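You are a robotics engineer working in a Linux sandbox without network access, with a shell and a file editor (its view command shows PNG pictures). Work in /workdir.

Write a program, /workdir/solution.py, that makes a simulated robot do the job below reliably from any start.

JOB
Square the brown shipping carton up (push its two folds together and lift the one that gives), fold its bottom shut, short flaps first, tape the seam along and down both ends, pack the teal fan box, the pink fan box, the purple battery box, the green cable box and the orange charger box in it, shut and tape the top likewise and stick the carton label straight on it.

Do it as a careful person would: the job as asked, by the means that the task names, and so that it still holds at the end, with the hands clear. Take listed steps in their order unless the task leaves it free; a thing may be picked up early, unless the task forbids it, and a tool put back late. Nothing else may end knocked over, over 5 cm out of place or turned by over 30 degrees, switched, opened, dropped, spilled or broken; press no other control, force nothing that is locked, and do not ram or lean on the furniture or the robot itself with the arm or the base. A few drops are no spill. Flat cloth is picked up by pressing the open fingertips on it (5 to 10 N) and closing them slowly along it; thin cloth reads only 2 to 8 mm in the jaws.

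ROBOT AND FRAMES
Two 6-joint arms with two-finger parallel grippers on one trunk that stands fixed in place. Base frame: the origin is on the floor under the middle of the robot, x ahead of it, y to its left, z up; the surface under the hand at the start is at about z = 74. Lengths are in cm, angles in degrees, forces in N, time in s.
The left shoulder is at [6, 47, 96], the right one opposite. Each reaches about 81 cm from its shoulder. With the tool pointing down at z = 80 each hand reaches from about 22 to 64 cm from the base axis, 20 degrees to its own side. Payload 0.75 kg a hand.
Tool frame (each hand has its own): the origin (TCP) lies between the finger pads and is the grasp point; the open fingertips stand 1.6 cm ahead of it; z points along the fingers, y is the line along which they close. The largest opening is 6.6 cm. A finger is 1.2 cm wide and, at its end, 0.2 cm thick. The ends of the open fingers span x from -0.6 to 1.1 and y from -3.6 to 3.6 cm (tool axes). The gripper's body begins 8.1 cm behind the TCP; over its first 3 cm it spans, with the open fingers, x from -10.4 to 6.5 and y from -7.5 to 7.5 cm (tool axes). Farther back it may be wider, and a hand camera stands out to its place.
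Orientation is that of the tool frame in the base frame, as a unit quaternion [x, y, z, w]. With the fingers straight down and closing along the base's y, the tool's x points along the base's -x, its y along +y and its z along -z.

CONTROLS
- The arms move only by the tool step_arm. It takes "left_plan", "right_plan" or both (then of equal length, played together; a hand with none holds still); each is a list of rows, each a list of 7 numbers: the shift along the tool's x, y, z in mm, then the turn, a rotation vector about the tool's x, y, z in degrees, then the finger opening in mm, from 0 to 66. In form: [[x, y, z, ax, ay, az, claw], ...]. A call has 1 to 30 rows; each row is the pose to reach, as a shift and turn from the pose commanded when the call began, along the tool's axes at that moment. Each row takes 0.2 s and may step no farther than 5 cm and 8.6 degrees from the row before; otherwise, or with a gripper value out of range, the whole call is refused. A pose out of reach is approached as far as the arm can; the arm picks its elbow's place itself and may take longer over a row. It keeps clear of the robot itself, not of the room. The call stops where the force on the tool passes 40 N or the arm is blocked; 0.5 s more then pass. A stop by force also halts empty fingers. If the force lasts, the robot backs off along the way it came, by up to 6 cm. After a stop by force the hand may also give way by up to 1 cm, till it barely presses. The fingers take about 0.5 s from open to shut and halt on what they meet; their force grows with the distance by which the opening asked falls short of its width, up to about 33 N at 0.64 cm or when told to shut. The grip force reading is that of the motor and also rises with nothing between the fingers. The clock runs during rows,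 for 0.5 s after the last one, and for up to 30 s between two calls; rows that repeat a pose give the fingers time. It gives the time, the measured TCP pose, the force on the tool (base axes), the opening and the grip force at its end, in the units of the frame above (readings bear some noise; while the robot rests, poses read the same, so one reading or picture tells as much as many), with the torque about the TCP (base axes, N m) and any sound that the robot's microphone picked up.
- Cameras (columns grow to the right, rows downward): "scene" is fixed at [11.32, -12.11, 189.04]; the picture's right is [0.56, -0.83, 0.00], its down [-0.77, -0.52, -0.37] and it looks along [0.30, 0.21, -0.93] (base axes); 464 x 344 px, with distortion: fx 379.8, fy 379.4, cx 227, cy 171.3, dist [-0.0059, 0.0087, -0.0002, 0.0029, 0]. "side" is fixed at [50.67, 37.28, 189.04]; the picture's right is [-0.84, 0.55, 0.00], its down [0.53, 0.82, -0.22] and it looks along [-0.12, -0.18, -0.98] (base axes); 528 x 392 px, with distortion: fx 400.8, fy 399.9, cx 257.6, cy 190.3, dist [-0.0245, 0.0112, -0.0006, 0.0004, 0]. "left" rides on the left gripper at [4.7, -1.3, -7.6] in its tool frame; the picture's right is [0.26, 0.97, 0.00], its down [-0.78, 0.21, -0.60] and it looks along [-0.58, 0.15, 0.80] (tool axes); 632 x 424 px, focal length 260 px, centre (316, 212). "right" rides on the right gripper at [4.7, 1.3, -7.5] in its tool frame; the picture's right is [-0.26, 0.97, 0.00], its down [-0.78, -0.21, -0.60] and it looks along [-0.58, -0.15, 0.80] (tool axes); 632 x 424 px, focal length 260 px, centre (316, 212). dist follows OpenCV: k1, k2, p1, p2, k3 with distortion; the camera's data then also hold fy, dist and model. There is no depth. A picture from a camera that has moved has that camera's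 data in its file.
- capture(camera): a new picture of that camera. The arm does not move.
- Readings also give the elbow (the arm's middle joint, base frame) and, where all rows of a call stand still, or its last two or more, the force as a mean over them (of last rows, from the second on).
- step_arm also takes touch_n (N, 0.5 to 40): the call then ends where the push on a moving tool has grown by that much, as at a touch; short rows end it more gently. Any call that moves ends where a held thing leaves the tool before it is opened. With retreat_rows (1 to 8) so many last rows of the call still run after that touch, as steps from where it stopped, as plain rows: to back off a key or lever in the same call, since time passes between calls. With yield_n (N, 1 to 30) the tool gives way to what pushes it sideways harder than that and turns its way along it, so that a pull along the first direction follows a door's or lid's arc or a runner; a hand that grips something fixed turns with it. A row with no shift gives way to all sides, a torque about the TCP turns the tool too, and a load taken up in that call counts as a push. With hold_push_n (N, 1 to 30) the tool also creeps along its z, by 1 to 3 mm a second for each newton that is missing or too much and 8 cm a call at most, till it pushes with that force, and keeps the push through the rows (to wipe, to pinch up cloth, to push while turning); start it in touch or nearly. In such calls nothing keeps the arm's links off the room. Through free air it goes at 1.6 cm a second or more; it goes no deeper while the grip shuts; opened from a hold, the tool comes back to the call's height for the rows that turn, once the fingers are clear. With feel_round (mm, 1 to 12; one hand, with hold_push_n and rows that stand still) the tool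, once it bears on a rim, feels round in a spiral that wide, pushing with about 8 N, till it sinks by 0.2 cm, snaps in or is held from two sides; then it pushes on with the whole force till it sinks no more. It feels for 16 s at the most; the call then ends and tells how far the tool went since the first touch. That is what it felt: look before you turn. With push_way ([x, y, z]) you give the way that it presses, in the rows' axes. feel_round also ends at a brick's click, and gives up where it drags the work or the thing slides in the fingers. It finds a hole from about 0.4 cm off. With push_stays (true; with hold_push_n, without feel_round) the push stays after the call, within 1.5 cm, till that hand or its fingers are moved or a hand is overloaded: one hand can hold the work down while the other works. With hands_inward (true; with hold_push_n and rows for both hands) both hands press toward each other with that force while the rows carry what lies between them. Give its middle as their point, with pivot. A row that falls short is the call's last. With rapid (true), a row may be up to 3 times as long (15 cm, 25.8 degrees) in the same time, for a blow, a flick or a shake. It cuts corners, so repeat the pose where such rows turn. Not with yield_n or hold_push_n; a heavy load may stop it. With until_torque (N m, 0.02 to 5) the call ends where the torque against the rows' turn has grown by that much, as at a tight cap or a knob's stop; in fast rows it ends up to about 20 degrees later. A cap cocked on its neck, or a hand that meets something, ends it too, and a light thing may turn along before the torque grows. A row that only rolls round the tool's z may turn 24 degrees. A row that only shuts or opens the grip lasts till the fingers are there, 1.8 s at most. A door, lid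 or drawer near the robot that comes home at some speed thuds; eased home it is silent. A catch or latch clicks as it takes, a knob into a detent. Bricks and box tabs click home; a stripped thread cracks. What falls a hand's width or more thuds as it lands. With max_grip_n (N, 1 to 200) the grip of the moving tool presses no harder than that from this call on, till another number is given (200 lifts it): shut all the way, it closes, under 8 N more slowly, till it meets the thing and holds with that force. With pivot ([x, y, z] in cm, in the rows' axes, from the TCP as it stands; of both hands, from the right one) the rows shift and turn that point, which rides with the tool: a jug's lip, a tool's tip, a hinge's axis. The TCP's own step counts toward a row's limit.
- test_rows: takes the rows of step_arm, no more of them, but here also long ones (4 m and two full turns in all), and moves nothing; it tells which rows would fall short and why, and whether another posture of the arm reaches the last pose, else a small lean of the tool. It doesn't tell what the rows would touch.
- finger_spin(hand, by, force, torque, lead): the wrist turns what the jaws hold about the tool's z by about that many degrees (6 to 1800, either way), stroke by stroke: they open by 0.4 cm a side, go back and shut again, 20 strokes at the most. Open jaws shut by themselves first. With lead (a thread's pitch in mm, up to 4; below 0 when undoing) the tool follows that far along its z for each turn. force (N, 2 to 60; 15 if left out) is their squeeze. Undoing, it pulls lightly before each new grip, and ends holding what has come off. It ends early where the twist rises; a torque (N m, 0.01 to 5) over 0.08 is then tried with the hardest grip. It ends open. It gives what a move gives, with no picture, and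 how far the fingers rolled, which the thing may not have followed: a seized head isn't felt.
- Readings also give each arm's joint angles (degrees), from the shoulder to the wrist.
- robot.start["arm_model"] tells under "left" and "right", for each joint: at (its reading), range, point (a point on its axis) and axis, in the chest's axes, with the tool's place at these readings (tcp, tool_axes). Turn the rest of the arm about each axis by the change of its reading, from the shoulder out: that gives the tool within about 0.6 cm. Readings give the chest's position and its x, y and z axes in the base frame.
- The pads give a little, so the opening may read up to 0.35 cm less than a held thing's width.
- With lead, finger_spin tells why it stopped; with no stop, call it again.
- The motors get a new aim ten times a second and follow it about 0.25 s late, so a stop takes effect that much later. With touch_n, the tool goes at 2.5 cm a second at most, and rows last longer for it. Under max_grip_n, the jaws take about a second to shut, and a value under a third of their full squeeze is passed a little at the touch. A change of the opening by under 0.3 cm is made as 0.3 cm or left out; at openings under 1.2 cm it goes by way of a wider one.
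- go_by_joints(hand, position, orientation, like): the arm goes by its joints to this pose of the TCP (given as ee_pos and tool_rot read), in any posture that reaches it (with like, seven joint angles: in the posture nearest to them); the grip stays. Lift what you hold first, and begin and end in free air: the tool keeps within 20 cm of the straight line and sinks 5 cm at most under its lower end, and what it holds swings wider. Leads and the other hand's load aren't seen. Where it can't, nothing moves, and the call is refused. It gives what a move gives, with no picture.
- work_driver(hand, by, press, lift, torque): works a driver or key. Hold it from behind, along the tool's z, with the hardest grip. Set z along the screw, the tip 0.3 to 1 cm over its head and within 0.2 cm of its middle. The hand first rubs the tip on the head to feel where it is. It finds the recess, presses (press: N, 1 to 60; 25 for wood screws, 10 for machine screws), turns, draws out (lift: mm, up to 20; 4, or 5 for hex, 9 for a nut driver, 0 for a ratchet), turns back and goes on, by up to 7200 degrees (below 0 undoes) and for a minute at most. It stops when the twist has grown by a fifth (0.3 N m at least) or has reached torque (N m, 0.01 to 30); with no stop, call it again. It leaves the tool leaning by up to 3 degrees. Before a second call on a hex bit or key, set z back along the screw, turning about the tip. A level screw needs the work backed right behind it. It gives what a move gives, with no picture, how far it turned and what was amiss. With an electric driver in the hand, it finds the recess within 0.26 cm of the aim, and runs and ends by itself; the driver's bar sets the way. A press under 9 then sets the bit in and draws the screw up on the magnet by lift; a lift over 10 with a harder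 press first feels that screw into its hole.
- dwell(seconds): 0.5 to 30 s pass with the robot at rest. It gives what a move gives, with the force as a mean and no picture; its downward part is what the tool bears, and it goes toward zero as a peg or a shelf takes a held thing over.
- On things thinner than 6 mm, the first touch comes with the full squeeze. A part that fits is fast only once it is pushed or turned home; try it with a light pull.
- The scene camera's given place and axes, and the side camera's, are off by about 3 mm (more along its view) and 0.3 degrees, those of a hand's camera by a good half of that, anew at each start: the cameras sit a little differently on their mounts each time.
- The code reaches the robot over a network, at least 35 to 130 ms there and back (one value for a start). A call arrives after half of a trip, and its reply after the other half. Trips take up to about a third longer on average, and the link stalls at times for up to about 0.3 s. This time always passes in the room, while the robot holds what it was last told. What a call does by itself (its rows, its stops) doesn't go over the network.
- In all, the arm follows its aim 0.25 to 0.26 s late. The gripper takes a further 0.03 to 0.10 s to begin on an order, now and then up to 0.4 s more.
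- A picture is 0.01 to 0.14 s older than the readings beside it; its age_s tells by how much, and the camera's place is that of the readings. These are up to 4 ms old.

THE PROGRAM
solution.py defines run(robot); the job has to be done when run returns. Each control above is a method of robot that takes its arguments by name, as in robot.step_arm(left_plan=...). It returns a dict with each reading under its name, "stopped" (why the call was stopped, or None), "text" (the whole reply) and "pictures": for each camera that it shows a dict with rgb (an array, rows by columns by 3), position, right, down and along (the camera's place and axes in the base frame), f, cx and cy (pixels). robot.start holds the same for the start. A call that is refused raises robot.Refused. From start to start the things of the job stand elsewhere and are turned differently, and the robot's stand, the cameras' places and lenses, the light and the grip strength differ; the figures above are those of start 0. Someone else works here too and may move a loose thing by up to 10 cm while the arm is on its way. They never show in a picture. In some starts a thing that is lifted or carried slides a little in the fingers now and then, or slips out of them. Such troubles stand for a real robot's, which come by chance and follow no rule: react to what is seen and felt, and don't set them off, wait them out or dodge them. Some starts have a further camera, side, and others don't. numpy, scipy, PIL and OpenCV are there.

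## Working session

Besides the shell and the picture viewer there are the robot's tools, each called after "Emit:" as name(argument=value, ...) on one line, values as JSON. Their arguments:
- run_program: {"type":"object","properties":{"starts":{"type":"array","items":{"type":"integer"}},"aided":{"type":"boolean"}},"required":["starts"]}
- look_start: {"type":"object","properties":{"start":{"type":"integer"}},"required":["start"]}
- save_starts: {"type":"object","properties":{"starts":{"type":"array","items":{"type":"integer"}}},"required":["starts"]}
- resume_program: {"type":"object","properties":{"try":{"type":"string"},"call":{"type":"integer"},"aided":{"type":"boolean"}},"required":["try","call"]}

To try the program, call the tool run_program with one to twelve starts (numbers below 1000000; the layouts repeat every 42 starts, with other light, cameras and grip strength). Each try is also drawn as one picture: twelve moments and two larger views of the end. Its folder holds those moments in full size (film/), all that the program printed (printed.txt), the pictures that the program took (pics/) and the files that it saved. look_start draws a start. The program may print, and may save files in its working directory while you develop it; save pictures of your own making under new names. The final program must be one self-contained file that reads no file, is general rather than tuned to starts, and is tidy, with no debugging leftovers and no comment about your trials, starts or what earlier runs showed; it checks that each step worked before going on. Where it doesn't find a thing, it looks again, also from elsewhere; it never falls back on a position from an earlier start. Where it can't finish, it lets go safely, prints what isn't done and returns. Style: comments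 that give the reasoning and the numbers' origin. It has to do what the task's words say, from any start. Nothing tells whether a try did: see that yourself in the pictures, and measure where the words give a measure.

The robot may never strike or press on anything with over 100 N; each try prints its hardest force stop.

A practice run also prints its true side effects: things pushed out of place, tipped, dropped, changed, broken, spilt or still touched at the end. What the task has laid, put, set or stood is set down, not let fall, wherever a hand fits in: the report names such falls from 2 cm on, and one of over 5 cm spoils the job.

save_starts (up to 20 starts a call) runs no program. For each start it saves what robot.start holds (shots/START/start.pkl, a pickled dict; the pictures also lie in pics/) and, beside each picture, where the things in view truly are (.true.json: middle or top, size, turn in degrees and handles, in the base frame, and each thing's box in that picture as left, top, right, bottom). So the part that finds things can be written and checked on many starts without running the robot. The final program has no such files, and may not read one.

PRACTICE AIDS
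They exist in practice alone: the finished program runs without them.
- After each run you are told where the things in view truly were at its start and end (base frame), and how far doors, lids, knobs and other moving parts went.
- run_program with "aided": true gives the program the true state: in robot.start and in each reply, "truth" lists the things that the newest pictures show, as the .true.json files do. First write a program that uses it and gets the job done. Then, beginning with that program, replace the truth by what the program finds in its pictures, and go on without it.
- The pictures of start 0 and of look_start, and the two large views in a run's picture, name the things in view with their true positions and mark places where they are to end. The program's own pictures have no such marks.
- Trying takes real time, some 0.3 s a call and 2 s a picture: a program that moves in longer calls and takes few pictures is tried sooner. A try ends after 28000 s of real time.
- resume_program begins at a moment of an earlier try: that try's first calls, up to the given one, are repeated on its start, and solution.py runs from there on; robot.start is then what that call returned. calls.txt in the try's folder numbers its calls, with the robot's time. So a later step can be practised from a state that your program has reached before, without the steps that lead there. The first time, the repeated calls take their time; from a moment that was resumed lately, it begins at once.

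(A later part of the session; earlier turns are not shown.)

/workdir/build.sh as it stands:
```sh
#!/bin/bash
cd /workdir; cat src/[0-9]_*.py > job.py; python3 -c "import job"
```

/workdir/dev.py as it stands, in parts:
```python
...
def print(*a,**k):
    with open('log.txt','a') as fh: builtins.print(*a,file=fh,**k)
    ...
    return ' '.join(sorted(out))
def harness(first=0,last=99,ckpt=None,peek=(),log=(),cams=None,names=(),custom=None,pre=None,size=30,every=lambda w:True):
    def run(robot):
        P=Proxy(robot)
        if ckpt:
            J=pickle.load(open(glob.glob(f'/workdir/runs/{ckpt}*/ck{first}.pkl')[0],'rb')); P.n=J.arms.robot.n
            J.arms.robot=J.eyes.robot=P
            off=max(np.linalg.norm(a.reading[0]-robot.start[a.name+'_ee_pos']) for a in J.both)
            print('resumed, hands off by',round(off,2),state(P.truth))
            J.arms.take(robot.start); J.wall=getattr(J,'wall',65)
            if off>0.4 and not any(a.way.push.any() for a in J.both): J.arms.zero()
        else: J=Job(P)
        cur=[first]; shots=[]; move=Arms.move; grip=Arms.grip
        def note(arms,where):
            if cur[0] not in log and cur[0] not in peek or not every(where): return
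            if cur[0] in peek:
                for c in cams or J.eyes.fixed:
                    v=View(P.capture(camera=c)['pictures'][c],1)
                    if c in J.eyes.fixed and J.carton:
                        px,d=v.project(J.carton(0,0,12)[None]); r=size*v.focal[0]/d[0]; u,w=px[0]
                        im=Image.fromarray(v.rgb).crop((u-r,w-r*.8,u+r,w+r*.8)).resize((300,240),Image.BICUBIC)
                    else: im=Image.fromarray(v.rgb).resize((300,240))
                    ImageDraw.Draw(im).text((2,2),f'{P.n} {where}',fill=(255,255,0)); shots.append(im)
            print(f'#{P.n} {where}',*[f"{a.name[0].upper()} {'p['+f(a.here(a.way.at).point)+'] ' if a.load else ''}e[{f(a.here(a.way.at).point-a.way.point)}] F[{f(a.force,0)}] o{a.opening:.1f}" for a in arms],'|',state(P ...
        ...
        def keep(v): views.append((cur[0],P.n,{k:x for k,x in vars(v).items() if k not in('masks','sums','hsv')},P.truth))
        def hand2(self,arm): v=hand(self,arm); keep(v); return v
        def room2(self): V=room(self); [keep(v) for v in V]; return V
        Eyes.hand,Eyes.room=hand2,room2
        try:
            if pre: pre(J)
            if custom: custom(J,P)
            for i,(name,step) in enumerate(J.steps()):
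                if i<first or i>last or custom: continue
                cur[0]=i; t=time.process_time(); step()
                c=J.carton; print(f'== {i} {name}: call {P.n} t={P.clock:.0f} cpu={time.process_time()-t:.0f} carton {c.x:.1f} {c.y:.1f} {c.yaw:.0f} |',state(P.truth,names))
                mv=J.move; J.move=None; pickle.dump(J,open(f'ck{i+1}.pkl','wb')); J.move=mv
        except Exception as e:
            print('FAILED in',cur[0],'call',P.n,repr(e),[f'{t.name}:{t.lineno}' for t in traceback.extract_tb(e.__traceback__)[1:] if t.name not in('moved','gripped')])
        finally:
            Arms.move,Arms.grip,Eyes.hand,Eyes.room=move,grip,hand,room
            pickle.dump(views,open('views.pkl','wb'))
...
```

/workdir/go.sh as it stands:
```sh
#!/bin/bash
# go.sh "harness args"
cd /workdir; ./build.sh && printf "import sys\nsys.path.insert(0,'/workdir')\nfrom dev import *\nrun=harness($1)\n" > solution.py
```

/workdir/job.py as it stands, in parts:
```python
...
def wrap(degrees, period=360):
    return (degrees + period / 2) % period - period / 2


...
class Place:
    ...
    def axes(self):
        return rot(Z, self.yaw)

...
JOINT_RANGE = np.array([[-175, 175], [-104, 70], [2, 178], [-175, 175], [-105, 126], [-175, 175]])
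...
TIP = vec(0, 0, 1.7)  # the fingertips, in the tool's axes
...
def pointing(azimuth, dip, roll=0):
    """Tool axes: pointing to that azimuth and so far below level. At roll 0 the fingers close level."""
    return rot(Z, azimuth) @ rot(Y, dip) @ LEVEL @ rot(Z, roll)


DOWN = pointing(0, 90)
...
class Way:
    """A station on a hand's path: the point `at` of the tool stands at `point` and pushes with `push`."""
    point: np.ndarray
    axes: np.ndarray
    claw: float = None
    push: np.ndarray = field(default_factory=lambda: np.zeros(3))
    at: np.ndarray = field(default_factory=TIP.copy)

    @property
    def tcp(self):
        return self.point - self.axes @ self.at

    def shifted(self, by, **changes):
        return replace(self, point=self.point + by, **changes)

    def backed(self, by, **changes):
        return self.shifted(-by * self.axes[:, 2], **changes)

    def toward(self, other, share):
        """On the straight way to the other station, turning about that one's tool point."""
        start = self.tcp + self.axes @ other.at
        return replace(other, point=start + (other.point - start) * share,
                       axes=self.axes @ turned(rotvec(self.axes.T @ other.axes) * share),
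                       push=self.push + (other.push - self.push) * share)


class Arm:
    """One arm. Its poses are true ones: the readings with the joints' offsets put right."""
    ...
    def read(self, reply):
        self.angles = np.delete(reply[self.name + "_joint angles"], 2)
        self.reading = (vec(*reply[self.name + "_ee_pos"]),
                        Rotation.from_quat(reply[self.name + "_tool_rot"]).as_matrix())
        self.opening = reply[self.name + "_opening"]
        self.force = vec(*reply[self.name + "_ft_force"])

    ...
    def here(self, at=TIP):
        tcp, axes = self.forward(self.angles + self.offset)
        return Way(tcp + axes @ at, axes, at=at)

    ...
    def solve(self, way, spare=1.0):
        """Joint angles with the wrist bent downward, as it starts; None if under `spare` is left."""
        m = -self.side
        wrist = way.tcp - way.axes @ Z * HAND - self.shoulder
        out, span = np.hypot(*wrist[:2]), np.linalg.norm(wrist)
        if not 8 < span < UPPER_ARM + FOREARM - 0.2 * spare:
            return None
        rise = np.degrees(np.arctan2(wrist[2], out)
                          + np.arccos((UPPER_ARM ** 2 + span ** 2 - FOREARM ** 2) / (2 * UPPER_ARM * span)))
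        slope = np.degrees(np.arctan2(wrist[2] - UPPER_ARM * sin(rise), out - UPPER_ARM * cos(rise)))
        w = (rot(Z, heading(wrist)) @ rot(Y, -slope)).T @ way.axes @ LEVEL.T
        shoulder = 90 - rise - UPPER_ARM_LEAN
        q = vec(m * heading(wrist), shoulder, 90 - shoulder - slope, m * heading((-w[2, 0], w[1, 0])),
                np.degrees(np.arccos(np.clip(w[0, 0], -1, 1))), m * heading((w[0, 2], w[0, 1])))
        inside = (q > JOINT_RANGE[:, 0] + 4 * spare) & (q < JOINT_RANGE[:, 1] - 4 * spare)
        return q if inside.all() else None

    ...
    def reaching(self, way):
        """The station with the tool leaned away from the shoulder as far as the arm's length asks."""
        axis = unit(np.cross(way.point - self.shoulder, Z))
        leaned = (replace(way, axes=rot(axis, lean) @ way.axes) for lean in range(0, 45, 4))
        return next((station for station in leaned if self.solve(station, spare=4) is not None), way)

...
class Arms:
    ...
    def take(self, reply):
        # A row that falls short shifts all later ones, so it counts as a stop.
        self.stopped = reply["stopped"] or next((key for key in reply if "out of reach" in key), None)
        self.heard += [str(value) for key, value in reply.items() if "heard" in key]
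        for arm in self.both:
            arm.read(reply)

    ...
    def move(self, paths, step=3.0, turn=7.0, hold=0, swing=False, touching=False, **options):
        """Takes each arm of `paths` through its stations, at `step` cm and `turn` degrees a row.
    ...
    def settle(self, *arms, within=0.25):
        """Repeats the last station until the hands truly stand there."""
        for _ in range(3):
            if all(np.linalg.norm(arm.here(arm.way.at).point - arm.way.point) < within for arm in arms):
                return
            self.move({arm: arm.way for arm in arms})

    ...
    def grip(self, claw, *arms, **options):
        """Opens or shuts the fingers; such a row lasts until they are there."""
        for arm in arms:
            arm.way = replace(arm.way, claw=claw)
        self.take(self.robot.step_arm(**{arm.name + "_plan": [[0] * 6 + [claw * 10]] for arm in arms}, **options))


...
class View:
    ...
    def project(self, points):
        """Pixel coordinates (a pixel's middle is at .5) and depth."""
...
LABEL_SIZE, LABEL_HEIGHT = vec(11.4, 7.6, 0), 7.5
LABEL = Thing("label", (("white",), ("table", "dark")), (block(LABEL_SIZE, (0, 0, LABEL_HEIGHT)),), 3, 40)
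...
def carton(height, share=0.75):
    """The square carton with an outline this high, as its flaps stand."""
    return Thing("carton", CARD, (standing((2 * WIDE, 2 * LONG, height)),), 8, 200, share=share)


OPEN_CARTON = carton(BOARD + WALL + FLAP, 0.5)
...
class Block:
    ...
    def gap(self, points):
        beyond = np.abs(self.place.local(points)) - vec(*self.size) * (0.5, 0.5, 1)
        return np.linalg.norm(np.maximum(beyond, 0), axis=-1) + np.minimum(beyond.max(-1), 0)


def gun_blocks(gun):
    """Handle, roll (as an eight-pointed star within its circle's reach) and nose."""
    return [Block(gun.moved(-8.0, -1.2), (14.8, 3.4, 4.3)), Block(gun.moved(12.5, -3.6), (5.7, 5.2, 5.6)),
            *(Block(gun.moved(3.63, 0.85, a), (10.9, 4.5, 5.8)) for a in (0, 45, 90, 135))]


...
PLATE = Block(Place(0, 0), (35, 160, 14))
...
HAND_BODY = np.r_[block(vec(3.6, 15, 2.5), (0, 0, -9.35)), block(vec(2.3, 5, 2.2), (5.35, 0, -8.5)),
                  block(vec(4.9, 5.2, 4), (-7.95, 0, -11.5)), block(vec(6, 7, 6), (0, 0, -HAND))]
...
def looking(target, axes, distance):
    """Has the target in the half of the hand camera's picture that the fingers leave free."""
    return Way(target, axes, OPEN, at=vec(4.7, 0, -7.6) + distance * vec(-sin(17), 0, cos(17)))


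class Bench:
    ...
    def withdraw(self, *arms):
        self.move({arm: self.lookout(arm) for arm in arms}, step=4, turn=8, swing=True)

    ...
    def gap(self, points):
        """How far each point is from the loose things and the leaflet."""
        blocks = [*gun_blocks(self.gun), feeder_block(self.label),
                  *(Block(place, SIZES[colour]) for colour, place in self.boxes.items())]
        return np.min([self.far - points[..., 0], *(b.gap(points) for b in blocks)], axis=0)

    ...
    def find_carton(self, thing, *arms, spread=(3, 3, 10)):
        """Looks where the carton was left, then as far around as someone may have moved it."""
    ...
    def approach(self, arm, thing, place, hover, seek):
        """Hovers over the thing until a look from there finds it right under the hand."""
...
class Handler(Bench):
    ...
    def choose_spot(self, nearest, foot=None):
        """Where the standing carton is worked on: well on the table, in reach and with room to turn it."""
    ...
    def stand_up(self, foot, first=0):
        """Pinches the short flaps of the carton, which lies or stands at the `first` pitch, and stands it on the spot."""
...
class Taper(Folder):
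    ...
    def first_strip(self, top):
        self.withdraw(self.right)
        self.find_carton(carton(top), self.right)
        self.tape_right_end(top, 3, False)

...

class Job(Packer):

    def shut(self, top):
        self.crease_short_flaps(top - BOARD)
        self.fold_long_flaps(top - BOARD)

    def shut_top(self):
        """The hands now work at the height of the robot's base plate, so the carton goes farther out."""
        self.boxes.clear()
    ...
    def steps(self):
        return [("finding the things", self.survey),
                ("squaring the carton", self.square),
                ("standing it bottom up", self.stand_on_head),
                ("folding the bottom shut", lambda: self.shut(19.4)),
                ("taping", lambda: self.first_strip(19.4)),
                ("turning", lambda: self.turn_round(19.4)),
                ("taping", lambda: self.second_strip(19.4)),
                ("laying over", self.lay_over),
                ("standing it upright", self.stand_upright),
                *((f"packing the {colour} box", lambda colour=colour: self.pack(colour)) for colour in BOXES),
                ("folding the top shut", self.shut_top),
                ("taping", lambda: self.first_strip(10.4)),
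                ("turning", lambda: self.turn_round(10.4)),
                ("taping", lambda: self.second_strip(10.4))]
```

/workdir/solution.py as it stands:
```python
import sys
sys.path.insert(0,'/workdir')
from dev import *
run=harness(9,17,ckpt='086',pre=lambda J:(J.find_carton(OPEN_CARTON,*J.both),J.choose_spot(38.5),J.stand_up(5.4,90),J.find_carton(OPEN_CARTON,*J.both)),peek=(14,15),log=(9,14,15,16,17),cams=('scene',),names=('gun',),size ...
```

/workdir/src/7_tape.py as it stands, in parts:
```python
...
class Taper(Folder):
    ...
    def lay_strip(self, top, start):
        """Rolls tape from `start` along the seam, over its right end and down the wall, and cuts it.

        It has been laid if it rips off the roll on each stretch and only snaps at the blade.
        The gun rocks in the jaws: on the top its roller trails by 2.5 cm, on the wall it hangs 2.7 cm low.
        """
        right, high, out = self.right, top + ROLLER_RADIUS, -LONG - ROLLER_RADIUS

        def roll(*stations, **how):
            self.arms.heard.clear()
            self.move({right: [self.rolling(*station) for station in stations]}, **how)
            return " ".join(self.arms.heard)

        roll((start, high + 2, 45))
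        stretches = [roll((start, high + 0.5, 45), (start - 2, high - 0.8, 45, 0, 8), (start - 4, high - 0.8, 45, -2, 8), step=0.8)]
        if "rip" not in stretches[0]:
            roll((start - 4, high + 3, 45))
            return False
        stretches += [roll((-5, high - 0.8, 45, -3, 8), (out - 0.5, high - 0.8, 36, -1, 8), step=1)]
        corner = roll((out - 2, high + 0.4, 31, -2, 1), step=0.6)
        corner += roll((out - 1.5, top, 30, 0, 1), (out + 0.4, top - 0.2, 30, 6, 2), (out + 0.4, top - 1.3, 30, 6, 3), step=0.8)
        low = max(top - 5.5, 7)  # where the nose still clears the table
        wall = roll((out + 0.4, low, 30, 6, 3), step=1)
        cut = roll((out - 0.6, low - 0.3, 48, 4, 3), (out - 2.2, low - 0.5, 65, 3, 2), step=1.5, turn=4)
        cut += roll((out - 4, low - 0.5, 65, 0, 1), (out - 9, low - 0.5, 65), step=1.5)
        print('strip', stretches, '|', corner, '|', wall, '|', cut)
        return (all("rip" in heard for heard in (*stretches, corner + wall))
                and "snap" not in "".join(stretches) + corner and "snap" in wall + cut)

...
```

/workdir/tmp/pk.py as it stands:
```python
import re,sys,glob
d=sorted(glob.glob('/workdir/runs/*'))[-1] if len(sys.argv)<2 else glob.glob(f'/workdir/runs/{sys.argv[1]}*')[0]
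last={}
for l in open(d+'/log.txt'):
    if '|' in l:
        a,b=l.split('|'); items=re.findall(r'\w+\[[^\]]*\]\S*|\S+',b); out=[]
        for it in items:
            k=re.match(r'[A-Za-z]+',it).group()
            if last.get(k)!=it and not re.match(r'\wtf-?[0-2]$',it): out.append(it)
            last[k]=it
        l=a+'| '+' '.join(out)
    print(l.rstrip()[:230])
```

```bash
cd /workdir; cat > tmp/lab.py <<'E'
import pickle,sys
sys.path.insert(0,'/workdir')
from job import *
np.set_printoptions(precision=0,suppress=True,linewidth=200)
L=pickle.load(open('tmp/layouts.pkl','rb'))
r=Arm('right')
for s,d in L.items():
    if s>=42: continue
    l=d['label']; out=[]
    for dip in (20,30,40,50):
        g=[];qs=[]
        for back in (0,5):
            w=Way(l(-4,0,7.7),l.axes@pointing(0,dip,90),3).backed(back)
            q=r.solve(w); qs.append(q)
            body=w.tcp+HAND_BODY@w.axes.T
            g.append(min(b.gap(body).min() for b in gun_blocks(d['gun'])+[PLATE]))
        out.append(f"{dip}:{'ok' if all(q is not None for q in qs) else 'NO'} {'' if qs[0] is None else qs[0][3:5]} g{min(g):.1f}")
    print(s,f"({l.x:.0f},{l.y:.0f},{l.yaw:.0f})",' | '.join(out))
E
python3 tmp/lab.py
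```

```text
0 (46,-40,22) 20:ok [153.  75.] g-0.5 | 30:ok [153.  55.] g3.5 | 40:ok [149.  35.] g6.9 | 50:ok [131.  17.] g8.3
1 (58,-41,-0) 20:ok [-165.   57.] g6.9 | 30:ok [-163.   39.] g7.8 | 40:ok [-155.   21.] g8.9 | 50:ok [-105.    7.] g10.0
2 (50,-39,-0) 20:ok [-157.   69.] g0.5 | 30:ok [-156.   49.] g5.2 | 40:ok [-150.   30.] g7.7 | 50:ok [-127.   14.] g8.6
3 (49,-39,-0) 20:ok [-156.   69.] g0.1 | 30:ok [-154.   50.] g4.9 | 40:ok [-148.   31.] g7.7 | 50:ok [-125.   14.] g8.6
4 (45,-39,-0) 20:ok [-152.   77.] g-1.1 | 30:ok [-152.   56.] g2.5 | 40:ok [-148.   36.] g4.9 | 50:ok [-131.   18.] g6.5
5 (50,-39,1) 20:ok [-161.   69.] g0.6 | 30:ok [-160.   49.] g5.2 | 40:ok [-155.   30.] g7.9 | 50:ok [-133.   13.] g8.7
6 (41,-39,9) 20:NO  g-2.2 | 30:NO  g0.4 | 40:NO  g1.0 | 50:ok [-167.   18.] g3.1
7 (51,-40,-11) 20:ok [-139.   65.] g0.8 | 30:ok [-136.   48.] g5.9 | 40:ok [-126.   32.] g8.5 | 50:ok [-99.  19.] g9.8
8 (49,-39,1) 20:ok [-159.   69.] g0.1 | 30:ok [-158.   50.] g5.0 | 40:ok [-153.   30.] g7.9 | 50:ok [-132.   13.] g8.7
9 (50,-41,13) 20:ok [168.  69.] g0.6 | 30:ok [167.  49.] g5.4 | 40:ok [164.  29.] g10.1 | 50:ok [148.  11.] g11.7
10 (62,-30,-3) 20:ok [-137.   49.] g-1.8 | 30:ok [-126.   35.] g0.3 | 40:ok [-103.   23.] g2.5 | 50:ok [-60.  21.] g4.6
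11 (61,-38,2) 20:ok [-165.   51.] g5.1 | 30:ok [-161.   34.] g6.1 | 40:ok [-149.   17.] g7.3 | 50:ok [-72.   7.] g8.4
12 (50,-39,-0) 20:ok [-158.   69.] g0.3 | 30:ok [-157.   49.] g5.1 | 40:ok [-151.   30.] g7.7 | 50:ok [-129.   14.] g8.6
13 (60,-34,-6) 20:ok [-140.   53.] g-1.2 | 30:ok [-132.   38.] g0.3 | 40:ok [-113.   25.] g2.5 | 50:NO  g4.6
14 (39,-35,0) 20:ok [-129.   78.] g-2.7 | 30:ok [-131.   60.] g-1.5 | 40:ok [-127.   41.] g-0.8 | 50:ok [-112.   25.] g1.7
15 (38,-42,-31) 20:ok [-89.  70.] g-2.9 | 30:ok [-88.  60.] g-1.0 | 40:ok [-84.  49.] g0.2 | 50:ok [-75.  40.] g2.3
16 (62,-27,-6) 20:ok [-124.   50.] g-1.8 | 30:ok [-113.   37.] g0.3 | 40:ok [-90.  28.] g2.5 | 50:NO  g4.6
17 (58,-41,-7) 20:ok [-151.   56.] g3.9 | 30:ok [-146.   39.] g5.1 | 40:ok [-132.   23.] g6.3 | 50:NO [-86.  13.] g7.5
18 (61,-37,1) 20:ok [-161.   51.] g3.3 | 30:ok [-157.   34.] g4.8 | 40:ok [-143.   18.] g6.1 | 50:NO  g7.3
19 (44,-44,-33) 20:ok [-101.   68.] g-0.1 | 30:ok [-98.  57.] g2.6 | 40:ok [-91.  45.] g5.8 | 50:ok [-77.  36.] g7.9
20 (48,-43,11) 20:ok [167.  74.] g0.0 | 30:ok [167.  53.] g4.2 | 40:ok [164.  32.] g8.3 | 50:ok [151.  13.] g9.7
21 (50,-34,-1) 20:ok [-144.   65.] g0.5 | 30:ok [-141.   48.] g5.2 | 40:ok [-132.   31.] g7.7 | 50:ok [-104.   18.] g8.6
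22 (50,-39,0) 20:ok [-157.   69.] g0.4 | 30:ok [-155.   49.] g5.1 | 40:ok [-150.   30.] g7.8 | 50:ok [-126.   14.] g8.7
23 (61,-25,4) 20:ok [-142.   47.] g-1.6 | 30:ok [-132.   33.] g0.3 | 40:ok [-108.   21.] g2.5 | 50:ok [-58.  18.] g4.6
24 (50,-39,0) 20:ok [-158.   69.] g0.6 | 30:ok [-157.   49.] g5.2 | 40:ok [-151.   30.] g7.7 | 50:ok [-128.   14.] g8.6
25 (58,-41,-24) 20:ok [-118.   57.] g1.8 | 30:ok [-110.   45.] g3.8 | 40:ok [-94.  34.] g5.3 | 50:NO [-69.  29.] g7.1
26 (46,-42,7) 20:NO  g-0.5 | 30:NO  g3.4 | 40:NO  g6.8 | 50:NO  g8.2
27 (42,-39,-15) 20:ok [-116.   71.] g-1.7 | 30:ok [-116.   56.] g1.3 | 40:ok [-109.   42.] g2.9 | 50:ok [-94.  29.] g4.6
28 (40,-41,35) 20:ok [117.  73.] g-1.5 | 30:ok [117.  58.] g1.8 | 40:ok [113.  43.] g3.6 | 50:ok [98. 29.] g5.1
29 (49,-32,-11) 20:ok [-118.   64.] g0.1 | 30:ok [-113.   50.] g4.7 | 40:ok [-102.   38.] g6.8 | 50:ok [-81.  29.] g8.3
30 (50,-30,-31) 20:ok [-87.  69.] g2.7 | 30:ok [-80.  60.] g3.9 | 40:ok [-71.  52.] g5.2 | 50:ok [-58.  46.] g7.0
31 (50,-43,-11) 20:ok [-147.   68.] g0.4 | 30:ok [-145.   50.] g5.1 | 40:ok [-137.   32.] g9.7 | 50:ok [-113.   17.] g11.1
32 (45,-44,18) 20:ok [146.  76.] g-1.0 | 30:ok [146.  56.] g2.8 | 40:ok [141.  37.] g5.6 | 50:ok [124.  20.] g7.1
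33 (61,-34,16) 20:NO  g2.7 | 30:NO  g4.4 | 40:ok [166.  16.] g5.7 | 50:ok [56.  4.] g6.8
34 (50,-39,-1) 20:ok [-156.   68.] g0.5 | 30:ok [-155.   49.] g5.2 | 40:ok [-149.   30.] g7.6 | 50:ok [-125.   14.] g8.5
35 (45,-39,-1) 20:ok [-149.   76.] g-1.1 | 30:ok [-149.   56.] g2.6 | 40:ok [-144.   36.] g5.1 | 50:ok [-127.   18.] g6.6
36 (45,-39,0) 20:ok [-152.   77.] g-1.1 | 30:ok [-152.   56.] g2.6 | 40:ok [-148.   36.] g5.0 | 50:ok [-131.   18.] g6.6
37 (52,-45,28) 20:ok [126.  63.] g4.0 | 30:ok [122.  48.] g7.7 | 40:ok [111.  35.] g12.5 | 50:ok [86. 25.] g15.5
38 (55,-39,0) 20:ok [-161.   60.] g4.6 | 30:ok [-158.   42.] g6.5 | 40:ok [-150.   24.] g7.8 | 50:NO [-111.   10.] g8.7
39 (62,-37,-32) 20:ok [-99.  59.] g-1.5 | 30:ok [-89.  50.] g0.5 | 40:ok [-75.  43.] g2.7 | 50:NO  g4.8
40 (49,-39,-0) 20:ok [-155.   69.] g0.1 | 30:ok [-154.   50.] g4.9 | 40:ok [-148.   31.] g7.7 | 50:ok [-124.   15.] g8.6
41 (60,-39,-0) 20:ok [-161.   54.] g5.0 | 30:ok [-158.   36.] g6.4 | 40:ok [-146.   20.] g7.7 | 50:NO  g8.6
```

```bash
cd /workdir; python3 - <<'E'
p='src/1_arms.py'; s=open(p).read()
s=s.replace('''    at: np.ndarray = field(default_factory=TIP.copy)

''','''    at: np.ndarray = field(default_factory=TIP.copy)
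    cocked: bool = False  # the wrist bent upward; it starts bent downward

''')
s=s.replace('''        """Joint angles with the wrist bent downward, as it starts; None if under `spare` is left."""
''','''        """The station's joint angles; None if one has under 4 degrees times `spare` left."""
''')
s=s.replace('''        inside = (q > JOINT_RANGE''','''        if way.cocked:
            q[3:] = wrap(q[3] + 180), -q[4], wrap(q[5] + 180)
        inside = (q > JOINT_RANGE''')
s=s.replace('''        return Way(tcp + axes @ at, axes, at=at)''','''        return Way(tcp + axes @ at, axes, at=at, cocked=self.angles[4] + self.offset[4] < 0)''')
open(p,'w').write(s)
E
cat > src/8z_label.py <<'E'
E
rm src/8z_label.py; git -C /workdir status 2>/dev/null | head -1
cat > src/9_label.py <<'E'


# ---------------------------------------------------------------------------------------------
# The label
# ---------------------------------------------------------------------------------------------

BITE = 1.6  # of the 2.4 cm by which the label stands out from its feeder
HELD = LABEL_SIZE[0] / 2 - BITE  # from the label's middle to the fingertips
LABEL_ASIDE = 4.6  # from the seam to the label's middle: the leaflet shows it centred on a long flap


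class Labeller(Packer):

    def at_label(self, dip, claw, back=0.0, height=0.0):
        return Way(self.label(-HELD - back, 0, LABEL_HEIGHT + height), self.label.axes @ pointing(0, dip, 90), claw,
                   cocked=True)

    def take_label(self):
        """Pinches the free end, as level as the tape gun and the robot's base plate allow."""
        right = self.right

        def hover(label):
            self.label = label
            return right.reaching(looking(label(0, 0, LABEL_HEIGHT), label.axes @ DOWN, 24))

        def cost(dip):
            way = self.at_label(dip, 3, 3)
            gap = min(b.gap(way.tcp + HAND_BODY @ way.axes.T).min() for b in (PLATE, *gun_blocks(self.gun)))
            return dip + 30 * max(1 - gap, 0)

        self.approach(right, LABEL, self.label, hover, self.seek_label)
        dip = min(range(25, 56, 5), key=cost)
        print('dip', dip)
        self.move({right: self.at_label(dip, 3, 3, 8)}, swing=True)
        print(right.angles, right.aim)
        self.move({right: self.at_label(dip, 3, 3)}, step=2)
        self.arms.settle(right, within=0.12)
        self.move({right: self.at_label(dip, 3)}, step=1)
        self.arms.settle(right, within=0.12)
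        self.arms.grip(0, right)
        self.move({right: self.at_label(dip, 0, 0.5, 2)}, step=0.7)
        self.move({right: self.at_label(dip, 0, 3, 6)}, step=0.7)
        self.move({right: self.at_label(25, 0, 5, 14)}, step=1.5)

    def stick_label(self, top=10.4):
        left, right = self.both

        def holding(height, dip=25, back=0.0, claw=0.0):
            return Way(self.carton(LABEL_ASIDE, -HELD - back, top + height), self.carton.axes @ pointing(90, dip, 90), claw,
                       cocked=True)

        def pressing(y, height, down=0.0):
            return Way(self.carton(LABEL_ASIDE, y, top + height), self.carton.axes @ pointing(-90, 65), 4, -down * Z)

        self.take_label()
        self.move({right: holding(11), left: looking(self.carton(LABEL_ASIDE, 0, top + 3), pointing(-90, 75), 26)}, swing=True)
        self.arms.settle(right)
        for height, back in ((8, 0), (6, 0), (4, 0), (2, 0), (0.6, 0)):
            self.move({right: holding(height, 25, back)}, step=1)
        self.move({left: pressing(3, 4)}, swing=True)
        self.move({left: pressing(3, 0, 8)}, step=1)
        self.move({right: holding(1, claw=1)}, step=1)
        self.move({right: holding(1, back=1.5, claw=1)}, step=0.5)
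        self.move({right: holding(1.2, back=4, claw=1)}, step=0.5)
        self.move({left: pressing(3, 4), right: holding(8, back=8)})
        self.withdraw(*self.both)
E
mv src/9_run.py src/A_run.py; sed -i 's/cat src\/\[0-9\]_\*.py/cat src\/[0-9]_*.py src\/A_*.py/' build.sh
sed -i 's/class Job(Packer)/class Job(Labeller)/; s/("taping", lambda: self.second_strip(10.4))\]/("taping", lambda: self.second_strip(10.4)),\n                ("sticking the label on", self.stick_label)]/' src/A_run.py
./go.sh "9,17,ckpt='086',pre=lambda J:(J.find_carton(OPEN_CARTON,*J.both),J.choose_spot(38.5),J.stand_up(5.4,90),J.find_carton(OPEN_CARTON,*J.both)),peek=(16,17),log=(16,17),cams=('scene',),names=('gun',),size=24,every=lambda w:w.startswith(('roll','go','lay','second'))"; python3 - <<'E'
import pickle,glob
from job import *
print(Way(Z,np.eye(3)).cocked)
E
```

```text
False
```

Emit:
resume_program(try="086_start13", call=247, aided=true)

```text
start 13: the program ran to its end; ended at 753 s after 255 calls; force stops 0; side effects: none; picture: runs/110_start13/film.png
truly, at the start (base frame, cm): brown shipping carton middle [31.7, 21.4, 74.2], turned -85.0 degrees; teal fan box middle [54.3, 35.9, 77.3], turned 176.0 degrees; brown shipping carton inside top [27.3, 21.0, 83.3], turned -85.0 degrees; pink fan box middle [52.5, 50.7, 77.3], turned -108.0 degrees; purple battery box middle [24.6, 47.3, 75.2], turned 79.0 degrees; green cable box middle [35.6, 38.8, 75.2], turned -166.0 degrees; orange charger box middle [32.9, 48.0, 75.7], turned -128.0 degrees; carton label middle [59.6, -34.6, 81.5], turned -96.0 degrees; brown shipping carton back wall middle [33.1, 3.4, 75.2], turned to 178.0 degrees (shut 90.0, open 0.0); brown shipping carton back bottom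 flap middle [23.5, 2.7, 75.2], turned to 0.0 degrees (shut 90.0, open 0.0); brown shipping carton right wall middle [33.4, -0.1, 74.5], turned to 2.0 degrees (shut 90.0, open 0.0); brown shipping carton right bottom flap middle [24.2, -0.8, 74.5], turned to -0.0 degrees (shut 90.0, open 0.0); brown shipping carton back top flap middle [42.7, 4.2, 75.2], turned to 0.0 degrees (shut 90.0, open 0.0); brown shipping carton right top flap middle [42.6, 0.7, 74.5], turned to -0.0 degrees (shut 90.0, open 0.0); brown shipping carton front bottom flap middle [22.1, 20.6, 74.2], turned to 0.0 degrees (shut 90.0, open 0.0); brown shipping carton left wall middle [31.4, 24.9, 74.9], turned to 2.0 degrees (shut 90.0, open 0.0)
truly, at the end (base frame, cm): brown shipping carton middle [43.3, 4.2, 79.2], turned -94.0 degrees; carton label middle [59.6, -34.6, 81.5], turned -96.0 degrees; brown shipping carton left top flap middle [34.9, 12.7, 83.9], turned to 90.0 degrees (shut 90.0, open 0.0); brown shipping carton right top flap middle [33.4, -3.5, 83.9], turned to 90.0 degrees (shut 90.0, open 0.0); brown shipping carton right wall middle [33.2, -8.0, 79.2], turned to 88.0 degrees (shut 90.0, open 0.0); brown shipping carton left wall middle [35.1, 17.3, 79.2], turned to 88.0 degrees (shut 90.0, open 0.0); brown shipping carton back top flap middle [29.5, 4.7, 84.3], turned to 90.0 degrees (shut 90.0, open 0.0); red tape gun middle [39.5, -28.8, 76.9], turned 10.0 degrees; brown shipping carton front top flap middle [38.8, 4.6, 84.3], turned to 90.3 degrees (shut 90.0, open 0.0); brown shipping carton back wall middle [25.0, 5.0, 79.2], turned to 92.0 degrees (shut 90.0, open 0.0)
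truly, parts that move: brown shipping carton back wall turns from 90 (shut) to 0 (open) degrees: 178 at the start, 91.9 to 178 on the way, 92 at the end; brown shipping carton back bottom flap turns from 90 (shut) to 0 (open) degrees: 0 at the start, 0 to 90.1 on the way, 90 at the end; brown shipping carton right wall turns from 90 (shut) to 0 (open) degrees: 2 at the start, 2 to 88.1 on the way, 88 at the end; brown shipping carton right bottom flap turns from 90 (shut) to 0 (open) degrees: -0 at the start, -0 to 89.9 on the way, 89.8 at the end; brown shipping carton back top flap turns from 90 (shut) to 0 (open) degrees: 0 at the start, -1.4 to 90.3 on the way, 90 at the end; brown shipping carton right top flap turns from 90 (shut) to 0 (open) degrees: -0 at the start, -1.1 to 105.8 on the way, 90 at the end; brown shipping carton front bottom flap turns from 90 (shut) to 0 (open) degrees: 0 at the start, 0 to 90.1 on the way, 90 at the end; brown shipping carton left wall turns from 90 (shut) to 0 (open) degrees: 2 at the start, 2 to 88.1 on the way, 88 at the end
```

```bash
cd /workdir; python3 tmp/pk.py 110 | grep -v "^approach\|^grip\|'heard'" | cut -c1-210
```

```text
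resumed, hands off by 1.57 C[22.9 2.2 79.2]86/90 btf-1 ftf1 ltf1 rtf1
roomiest Place(x=np.float64(38.5), y=np.float64(4.0), yaw=0.0) 0.0
== 9 packing the teal box: call 287 t=440 cpu=0 carton 38.3 4.4 -1 | C[29.1 4.2 79.2]90/90
== 10 packing the pink box: call 304 t=470 cpu=0 carton 38.3 4.4 -1 |
== 11 packing the purple box: call 322 t=496 cpu=0 carton 38.3 4.3 -1 |
== 12 packing the green box: call 341 t=524 cpu=0 carton 38.3 4.3 -1 |
== 13 packing the orange box: call 361 t=549 cpu=0 carton 38.3 4.3 -1 | C[28.8 4.2 79.2]90/90
== 14 folding the top shut: call 379 t=590 cpu=0 carton 38.0 4.2 -0 | C[28.2 4.0 79.2]94/90 btf90 ftf90 ltf90 rtf90
aim [-0.6  0.5  0.1  0.6]
aim [0.1 0.5 0.1 0.5]Traceback (most recent call last):
  File "/workdir/tmp/pk.py", line 6, in <module>
    a,b=l.split('|'); items=re.findall(r'\w+\[[^\]]*\]\S*|\S+',b); out=[]
    ^^^
ValueError: too many values to unpack (expected 2)
```

View /workdir/runs/110_start13/peek0.png

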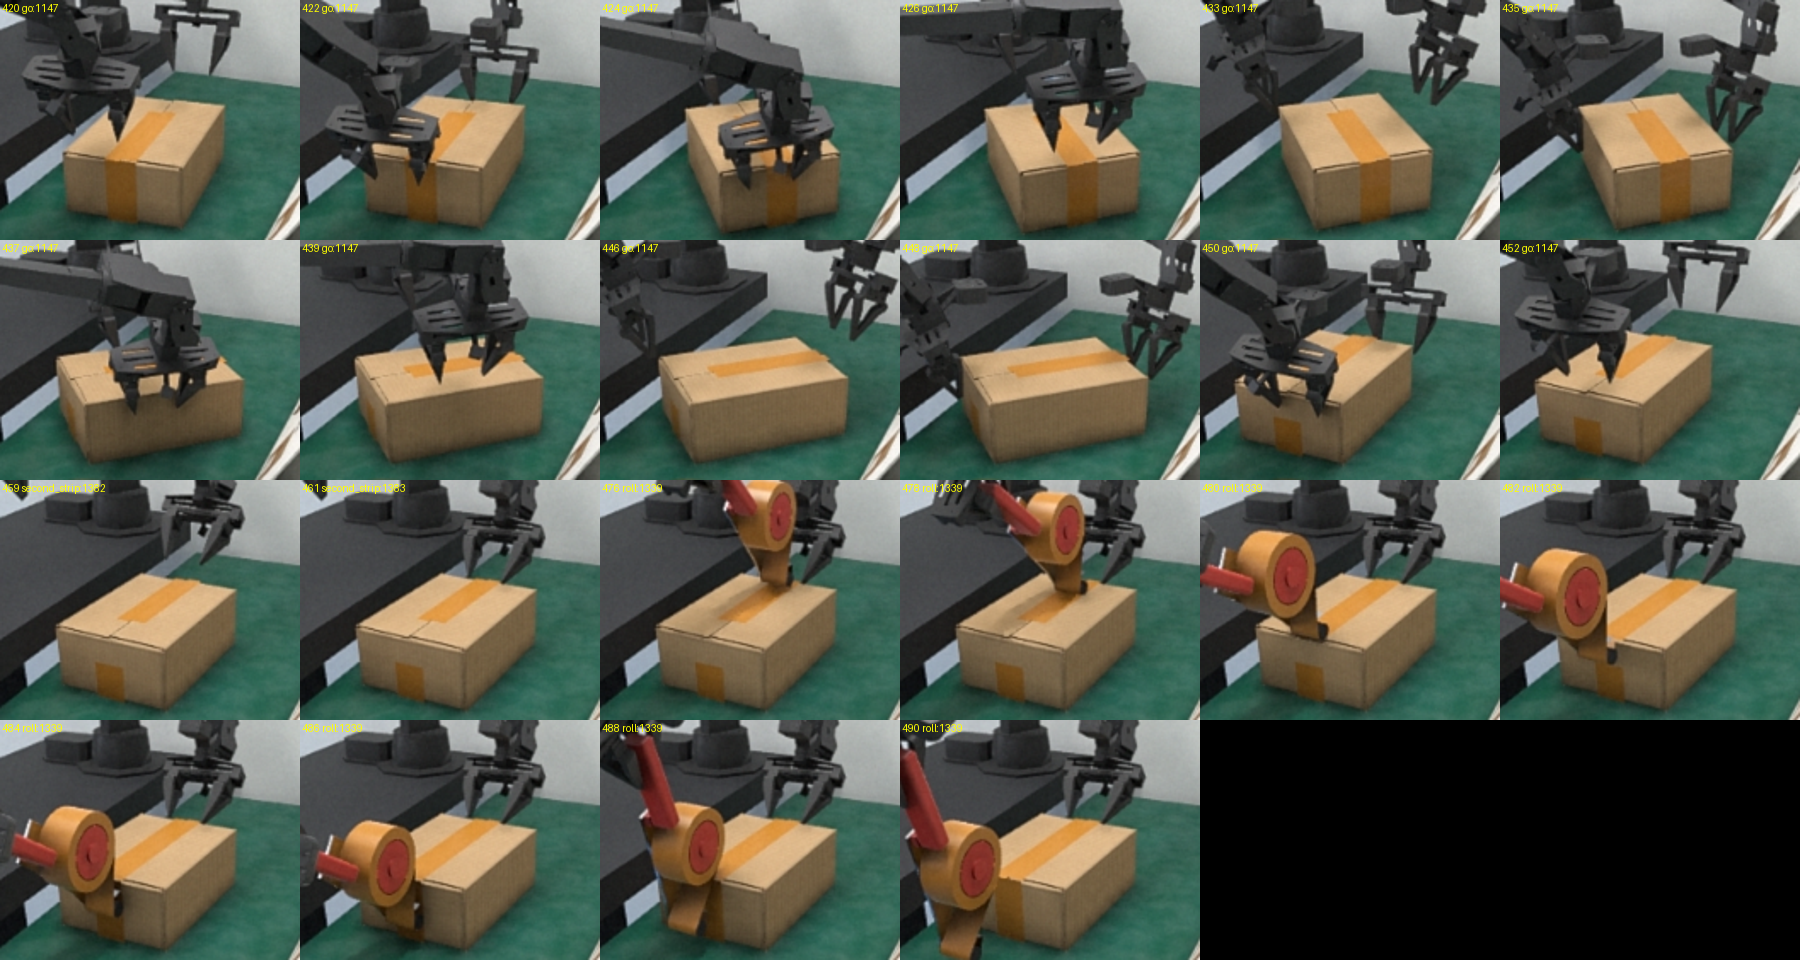

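```bash
cd /workdir; sed -i "s/a,b=l.split('|')/a,b=l.rsplit('|',1)/" tmp/pk.py; sed -i "s/print('strip', stretches, '|', corner, '|', wall, '|', cut)/print('strip', stretches, [corner, wall, cut])/" src/7_tape.py; python3 tmp/pk.py 110 | grep -v "^approach\|^grip\|'heard'" | cut -c1-210 | sed -n '/^aim/,$p'
```

```text
aim [-0.6  0.5  0.1  0.6]
aim [0.1 0.5 0.1 0.5]
strip ['rip, rip', 'rip, rip'] | rip | snap, rip | snap
== 15 taping: call 418 t=650 cpu=1 carton 37.5 4.7 4 | gun[39.5 -28.5 76.9]10/0 roller[52.2 -26.3 69.3]11
#420 go:1147 L e[-0.0 0.3 -0.4] F[-4 2 -0] o6.6 R e[0.2 0.2 -0.0] F[-3 -3 1] o6.6 |
#422 go:1147 L e[0.1 -0.0 0.1] F[1 -0 1] o6.6 R e[0.1 -0.2 0.1] F[1 -1 2] o6.6 |
#424 go:1147 L e[0.0 -0.4 -0.2] F[-9 12 -1] o6.6 R e[-0.1 -0.0 -0.3] F[5 -15 0] o6.6 | C[31.9 -1.6 79.2]130/90
#426 go:1147 L e[-0.2 -0.0 -0.2] F[0 0 -3] o6.6 R e[-0.1 -0.0 -0.5] F[-2 -2 -2] o6.6 | C[31.9 -1.6 79.2]131/90
#433 go:1147 L e[0.1 0.3 -0.5] F[-9 5 -2] o6.6 R e[-0.3 -0.2 -0.2] F[-1 -4 0] o6.6 |
#435 go:1147 L e[0.1 -0.1 -0.1] F[0 -1 2] o6.6 R e[-0.0 0.0 0.1] F[-1 -0 2] o6.6 |
#437 go:1147 L e[0.1 -0.3 0.2] F[-7 7 -3] o6.6 R e[0.1 -0.0 -0.2] F[5 -16 1] o6.6 | C[44.7 -2.5 79.2]-138/90
#439 go:1147 L e[-0.1 0.1 0.0] F[0 1 -3] o6.6 R e[0.2 -0.1 -1.1] F[2 1 -3] o6.6 | C[44.7 -2.1 79.2]-136/90
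#446 go:1147 L e[-0.1 -0.0 -0.5] F[-8 6 -1] o6.6 R e[-0.4 -0.1 -0.2] F[-2 -4 0] o6.6 |
#448 go:1147 L e[-0.1 0.1 -0.5] F[9 -5 -3] o6.6 R e[0.2 0.1 -0.0] F[-1 0 2] o6.6 |
#450 go:1147 L e[0.6 0.1 0.2] F[6 13 -2] o6.6 R e[-0.1 0.3 0.2] F[-5 -18 1] o6.6 | C[43.3 4.2 79.2]-94/90
#452 go:1147 L e[0.0 0.1 0.3] F[0 -0 -4] o6.6 R e[-0.0 -0.1 -0.4] F[-1 0 -2] o6.6 |
== 16 turning: call 457 t=688 cpu=1 carton 34.2 4.4 -5 |
#459 second_strip:1382 L e[-0.2 -0.0 -0.1] F[0 0 1] o6.6 |
#461 second_strip:1383 L e[0.3 -0.0 0.6] F[1 0 26] o6.6 |
aim [-0.1  0.5  0.3  0.3]
#476 roll:1339 R p[34.8 12.5 87.4] e[-0.1 0.1 -0.1] F[5 5 -3] o2.2 | gun[34.4 7.1 100.0]87/91 roller[34.7 13.3 86.4]46
#478 roll:1339 R p[34.0 8.1 84.8] e[0.2 -0.4 0.1] F[2 4 3] o2.3 | gun[33.7 3.2 98.4]85/89 roller[34.4 11.1 85.7]38
#480 roll:1339 R p[32.5 -10.4 84.5] e[0.2 -0.5 -0.2] F[4 2 3] o2.3 | gun[32.0 -17.1 97.1]85/88 roller[32.8 -7.6 85.6]31
#482 roll:1339 R p[33.3 -12.1 85.7] e[0.5 -0.5 -0.2] F[0 0 -2] o2.2 | gun[32.6 -20.1 95.9]85/89 roller[33.3 -11.6 83.6]36
#484 roll:1339 R p[33.3 -9.3 83.4] e[0.5 -0.2 0.3] F[0 -8 1] o2.3 | gun[32.4 -17.9 92.9]86/90 roller[33.0 -9.6 80.5]37
#486 roll:1339 R p[33.2 -9.2 81.2] e[0.4 -0.1 0.2] F[-0 -6 -0] o2.3 | gun[32.4 -17.9 90.8]86/90 roller[33.0 -9.6 78.4]37
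#488 roll:1339 R p[32.2 -10.8 80.9] e[-0.5 0.9 0.4] F[-4 -3 -6] o2.3 | gun[32.1 -12.8 93.8]90/91 roller[32.1 -12.8 78.8]71
#490 roll:1339 R p[32.5 -18.2 80.9] e[0.2 0.3 0.4] F[4 3 -3] o2.3 | gun[32.4 -20.0 93.8]88/91 roller[32.4 -20.2 78.8]71
strip ['rip', 'rip, rip, rip'] | rip | snap, rip |
== 17 taping: call 503 t=752 cpu=1 carton 34.2 4.4 -5 | gun[39.5 -28.8 76.9]10/0 roller[52.2 -26.6 69.3]11
```

```bash
cd /workdir; tail -2 runs/110_start13/calls.txt | cut -c1-150; python3 - <<'E'
p='dev.py'; s=open(p).read()
s=s.replace("px,d=v.project(J.carton(0,0,12)[None])","px,d=v.project((list(arms)[-1].here().point if follow else J.carton(0,0,12))[None])").replace("every=lambda w:True):","every=lambda w:True,follow=False):")
s=s.replace("            J.arms.take(robot.start);","            for a in J.both: a.way=Way(**vars(a.way))\n            J.arms.take(robot.start);")
open(p,'w').write(s)
E
./go.sh "18,18,ckpt='110',pre=lambda J:J.find_carton(carton(10.4),*J.both),peek=(18,),log=(18,),cams=('scene','right'),names=('label',),size=15,follow=True,every=lambda w:w.startswith(('take','stick','appr'))"
```

```text
501 752.6 s capture
502 752.7 s capture
```

Emit:
resume_program(try="110_start13", call=503, aided=true)

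```text
refused: call: 1 to 502 in that try
```

Emit:
resume_program(try="110_start13", call=502, aided=true)

```text
start 13: the program ran to its end; ended at 765 s after 19 calls; force stops 4, the hardest at 47 N; side effects: set gun is still touched; set gun does not stay where it was left; picture: runs/111_start13/film.png
truly, at the start (base frame, cm): brown shipping carton middle [31.7, 21.4, 74.2], turned -85.0 degrees; teal fan box middle [54.3, 35.9, 77.3], turned 176.0 degrees; brown shipping carton inside top [27.3, 21.0, 83.3], turned -85.0 degrees; pink fan box middle [52.5, 50.7, 77.3], turned -108.0 degrees; purple battery box middle [24.6, 47.3, 75.2], turned 79.0 degrees; green cable box middle [35.6, 38.8, 75.2], turned -166.0 degrees; orange charger box middle [32.9, 48.0, 75.7], turned -128.0 degrees; carton label middle [59.6, -34.6, 81.5], turned -96.0 degrees; brown shipping carton back wall middle [33.1, 3.4, 75.2], turned to 178.0 degrees (shut 90.0, open 0.0); brown shipping carton back bottom flap middle [23.5, 2.7, 75.2], turned to 0.0 degrees (shut 90.0, open 0.0); brown shipping carton right wall middle [33.4, -0.1, 74.5], turned to 2.0 degrees (shut 90.0, open 0.0); brown shipping carton right bottom flap middle [24.2, -0.8, 74.5], turned to -0.0 degrees (shut 90.0, open 0.0); brown shipping carton back top flap middle [42.7, 4.2, 75.2], turned to 0.0 degrees (shut 90.0, open 0.0); brown shipping carton right top flap middle [42.6, 0.7, 74.5], turned to -0.0 degrees (shut 90.0, open 0.0); brown shipping carton front bottom flap middle [22.1, 20.6, 74.2], turned to 0.0 degrees (shut 90.0, open 0.0); brown shipping carton left wall middle [31.4, 24.9, 74.9], turned to 2.0 degrees (shut 90.0, open 0.0)
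truly, at the end (base frame, cm): brown shipping carton middle [53.6, 6.4, 88.1], turned -173.0 degrees; teal fan box middle [54.6, 35.8, 77.3], turned 177.0 degrees; pink fan box middle [52.5, 50.7, 77.3], turned -108.0 degrees; purple battery box middle [24.6, 47.3, 75.2], turned 79.0 degrees; green cable box middle [35.6, 38.8, 75.2], turned -166.0 degrees; orange charger box middle [32.9, 48.0, 75.7], turned -128.0 degrees; carton label middle [59.6, -34.6, 81.5], turned -96.0 degrees; label feeder middle [62.2, -34.9, 77.7], turned -96.0 degrees; red tape gun middle [38.8, -29.2, 79.4], turned -53.0 degrees; brown shipping carton back wall middle [56.2, -11.8, 88.1], turned to 88.3 degrees (shut 90.0, open 0.0); brown shipping carton back top flap middle [56.3, -11.8, 78.5], turned to -0.5 degrees (shut 90.0, open 0.0); brown shipping carton back bottom flap middle [55.8, -8.2, 96.1], turned to 51.1 degrees (shut 90.0, open 0.0); brown shipping carton right wall middle [42.3, -4.1, 88.1], turned to 91.7 degrees (shut 90.0, open 0.0); brown shipping carton right bottom flap middle [46.8, -3.5, 92.9], turned to 88.9 degrees (shut 90.0, open 0.0); brown shipping carton right top flap middle [42.4, -4.1, 78.9], turned to 1.1 degrees (shut 90.0, open 0.0); brown shipping carton left bottom flap middle [63.0, -1.9, 92.9], turned to 88.8 degrees (shut 90.0, open 0.0)
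truly, parts that move: brown shipping carton back wall turns from 90 (shut) to 0 (open) degrees: 178 at the start, 88 to 178 on the way, 88.3 at the end; brown shipping carton back bottom flap turns from 90 (shut) to 0 (open) degrees: 0 at the start, 0 to 90 on the way, 51.1 at the end; brown shipping carton right wall turns from 90 (shut) to 0 (open) degrees: 2 at the start, 2 to 92 on the way, 91.7 at the end; brown shipping carton right bottom flap turns from 90 (shut) to 0 (open) degrees: -0 at the start, -0 to 90 on the way, 88.9 at the end; brown shipping carton back top flap turns from 90 (shut) to 0 (open) degrees: 0 at the start, -2.5 to 2.2 on the way, -0.5 at the end; brown shipping carton right top flap turns from 90 (shut) to 0 (open) degrees: -0 at the start, -1 to 1.2 on the way, 1.1 at the end; brown shipping carton front bottom flap turns from 90 (shut) to 0 (open) degrees: 0 at the start, 0 to 90.3 on the way, 52.8 at the end; brown shipping carton left wall turns from 90 (shut) to 0 (open) degrees: 2 at the start, 2 to 92 on the way, 91.7 at the end
```

```bash
cd /workdir; cat >> dev.py <<'E'
def quick_top(J):
    J.find_carton(OPEN_CARTON,*J.both); J.choose_spot(38.5); J.stand_up(5.4,90); J.find_carton(OPEN_CARTON,*J.both)
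    J.shut(10.4); J.first_strip(10.4)
E
sed -i "s/if i<first or i>last or custom: continue/if i<first or i>last or custom or i in skip: continue/; s/follow=False):/follow=False,skip=()):/" dev.py
./go.sh "9,18,ckpt='086',skip=range(9,18),pre=quick_top,peek=(18,),log=(18,),cams=('scene','right'),names=('label',),size=15,follow=True,every=lambda w:w.startswith(('take','stick','appr'))"
```

```text
(no output)
```

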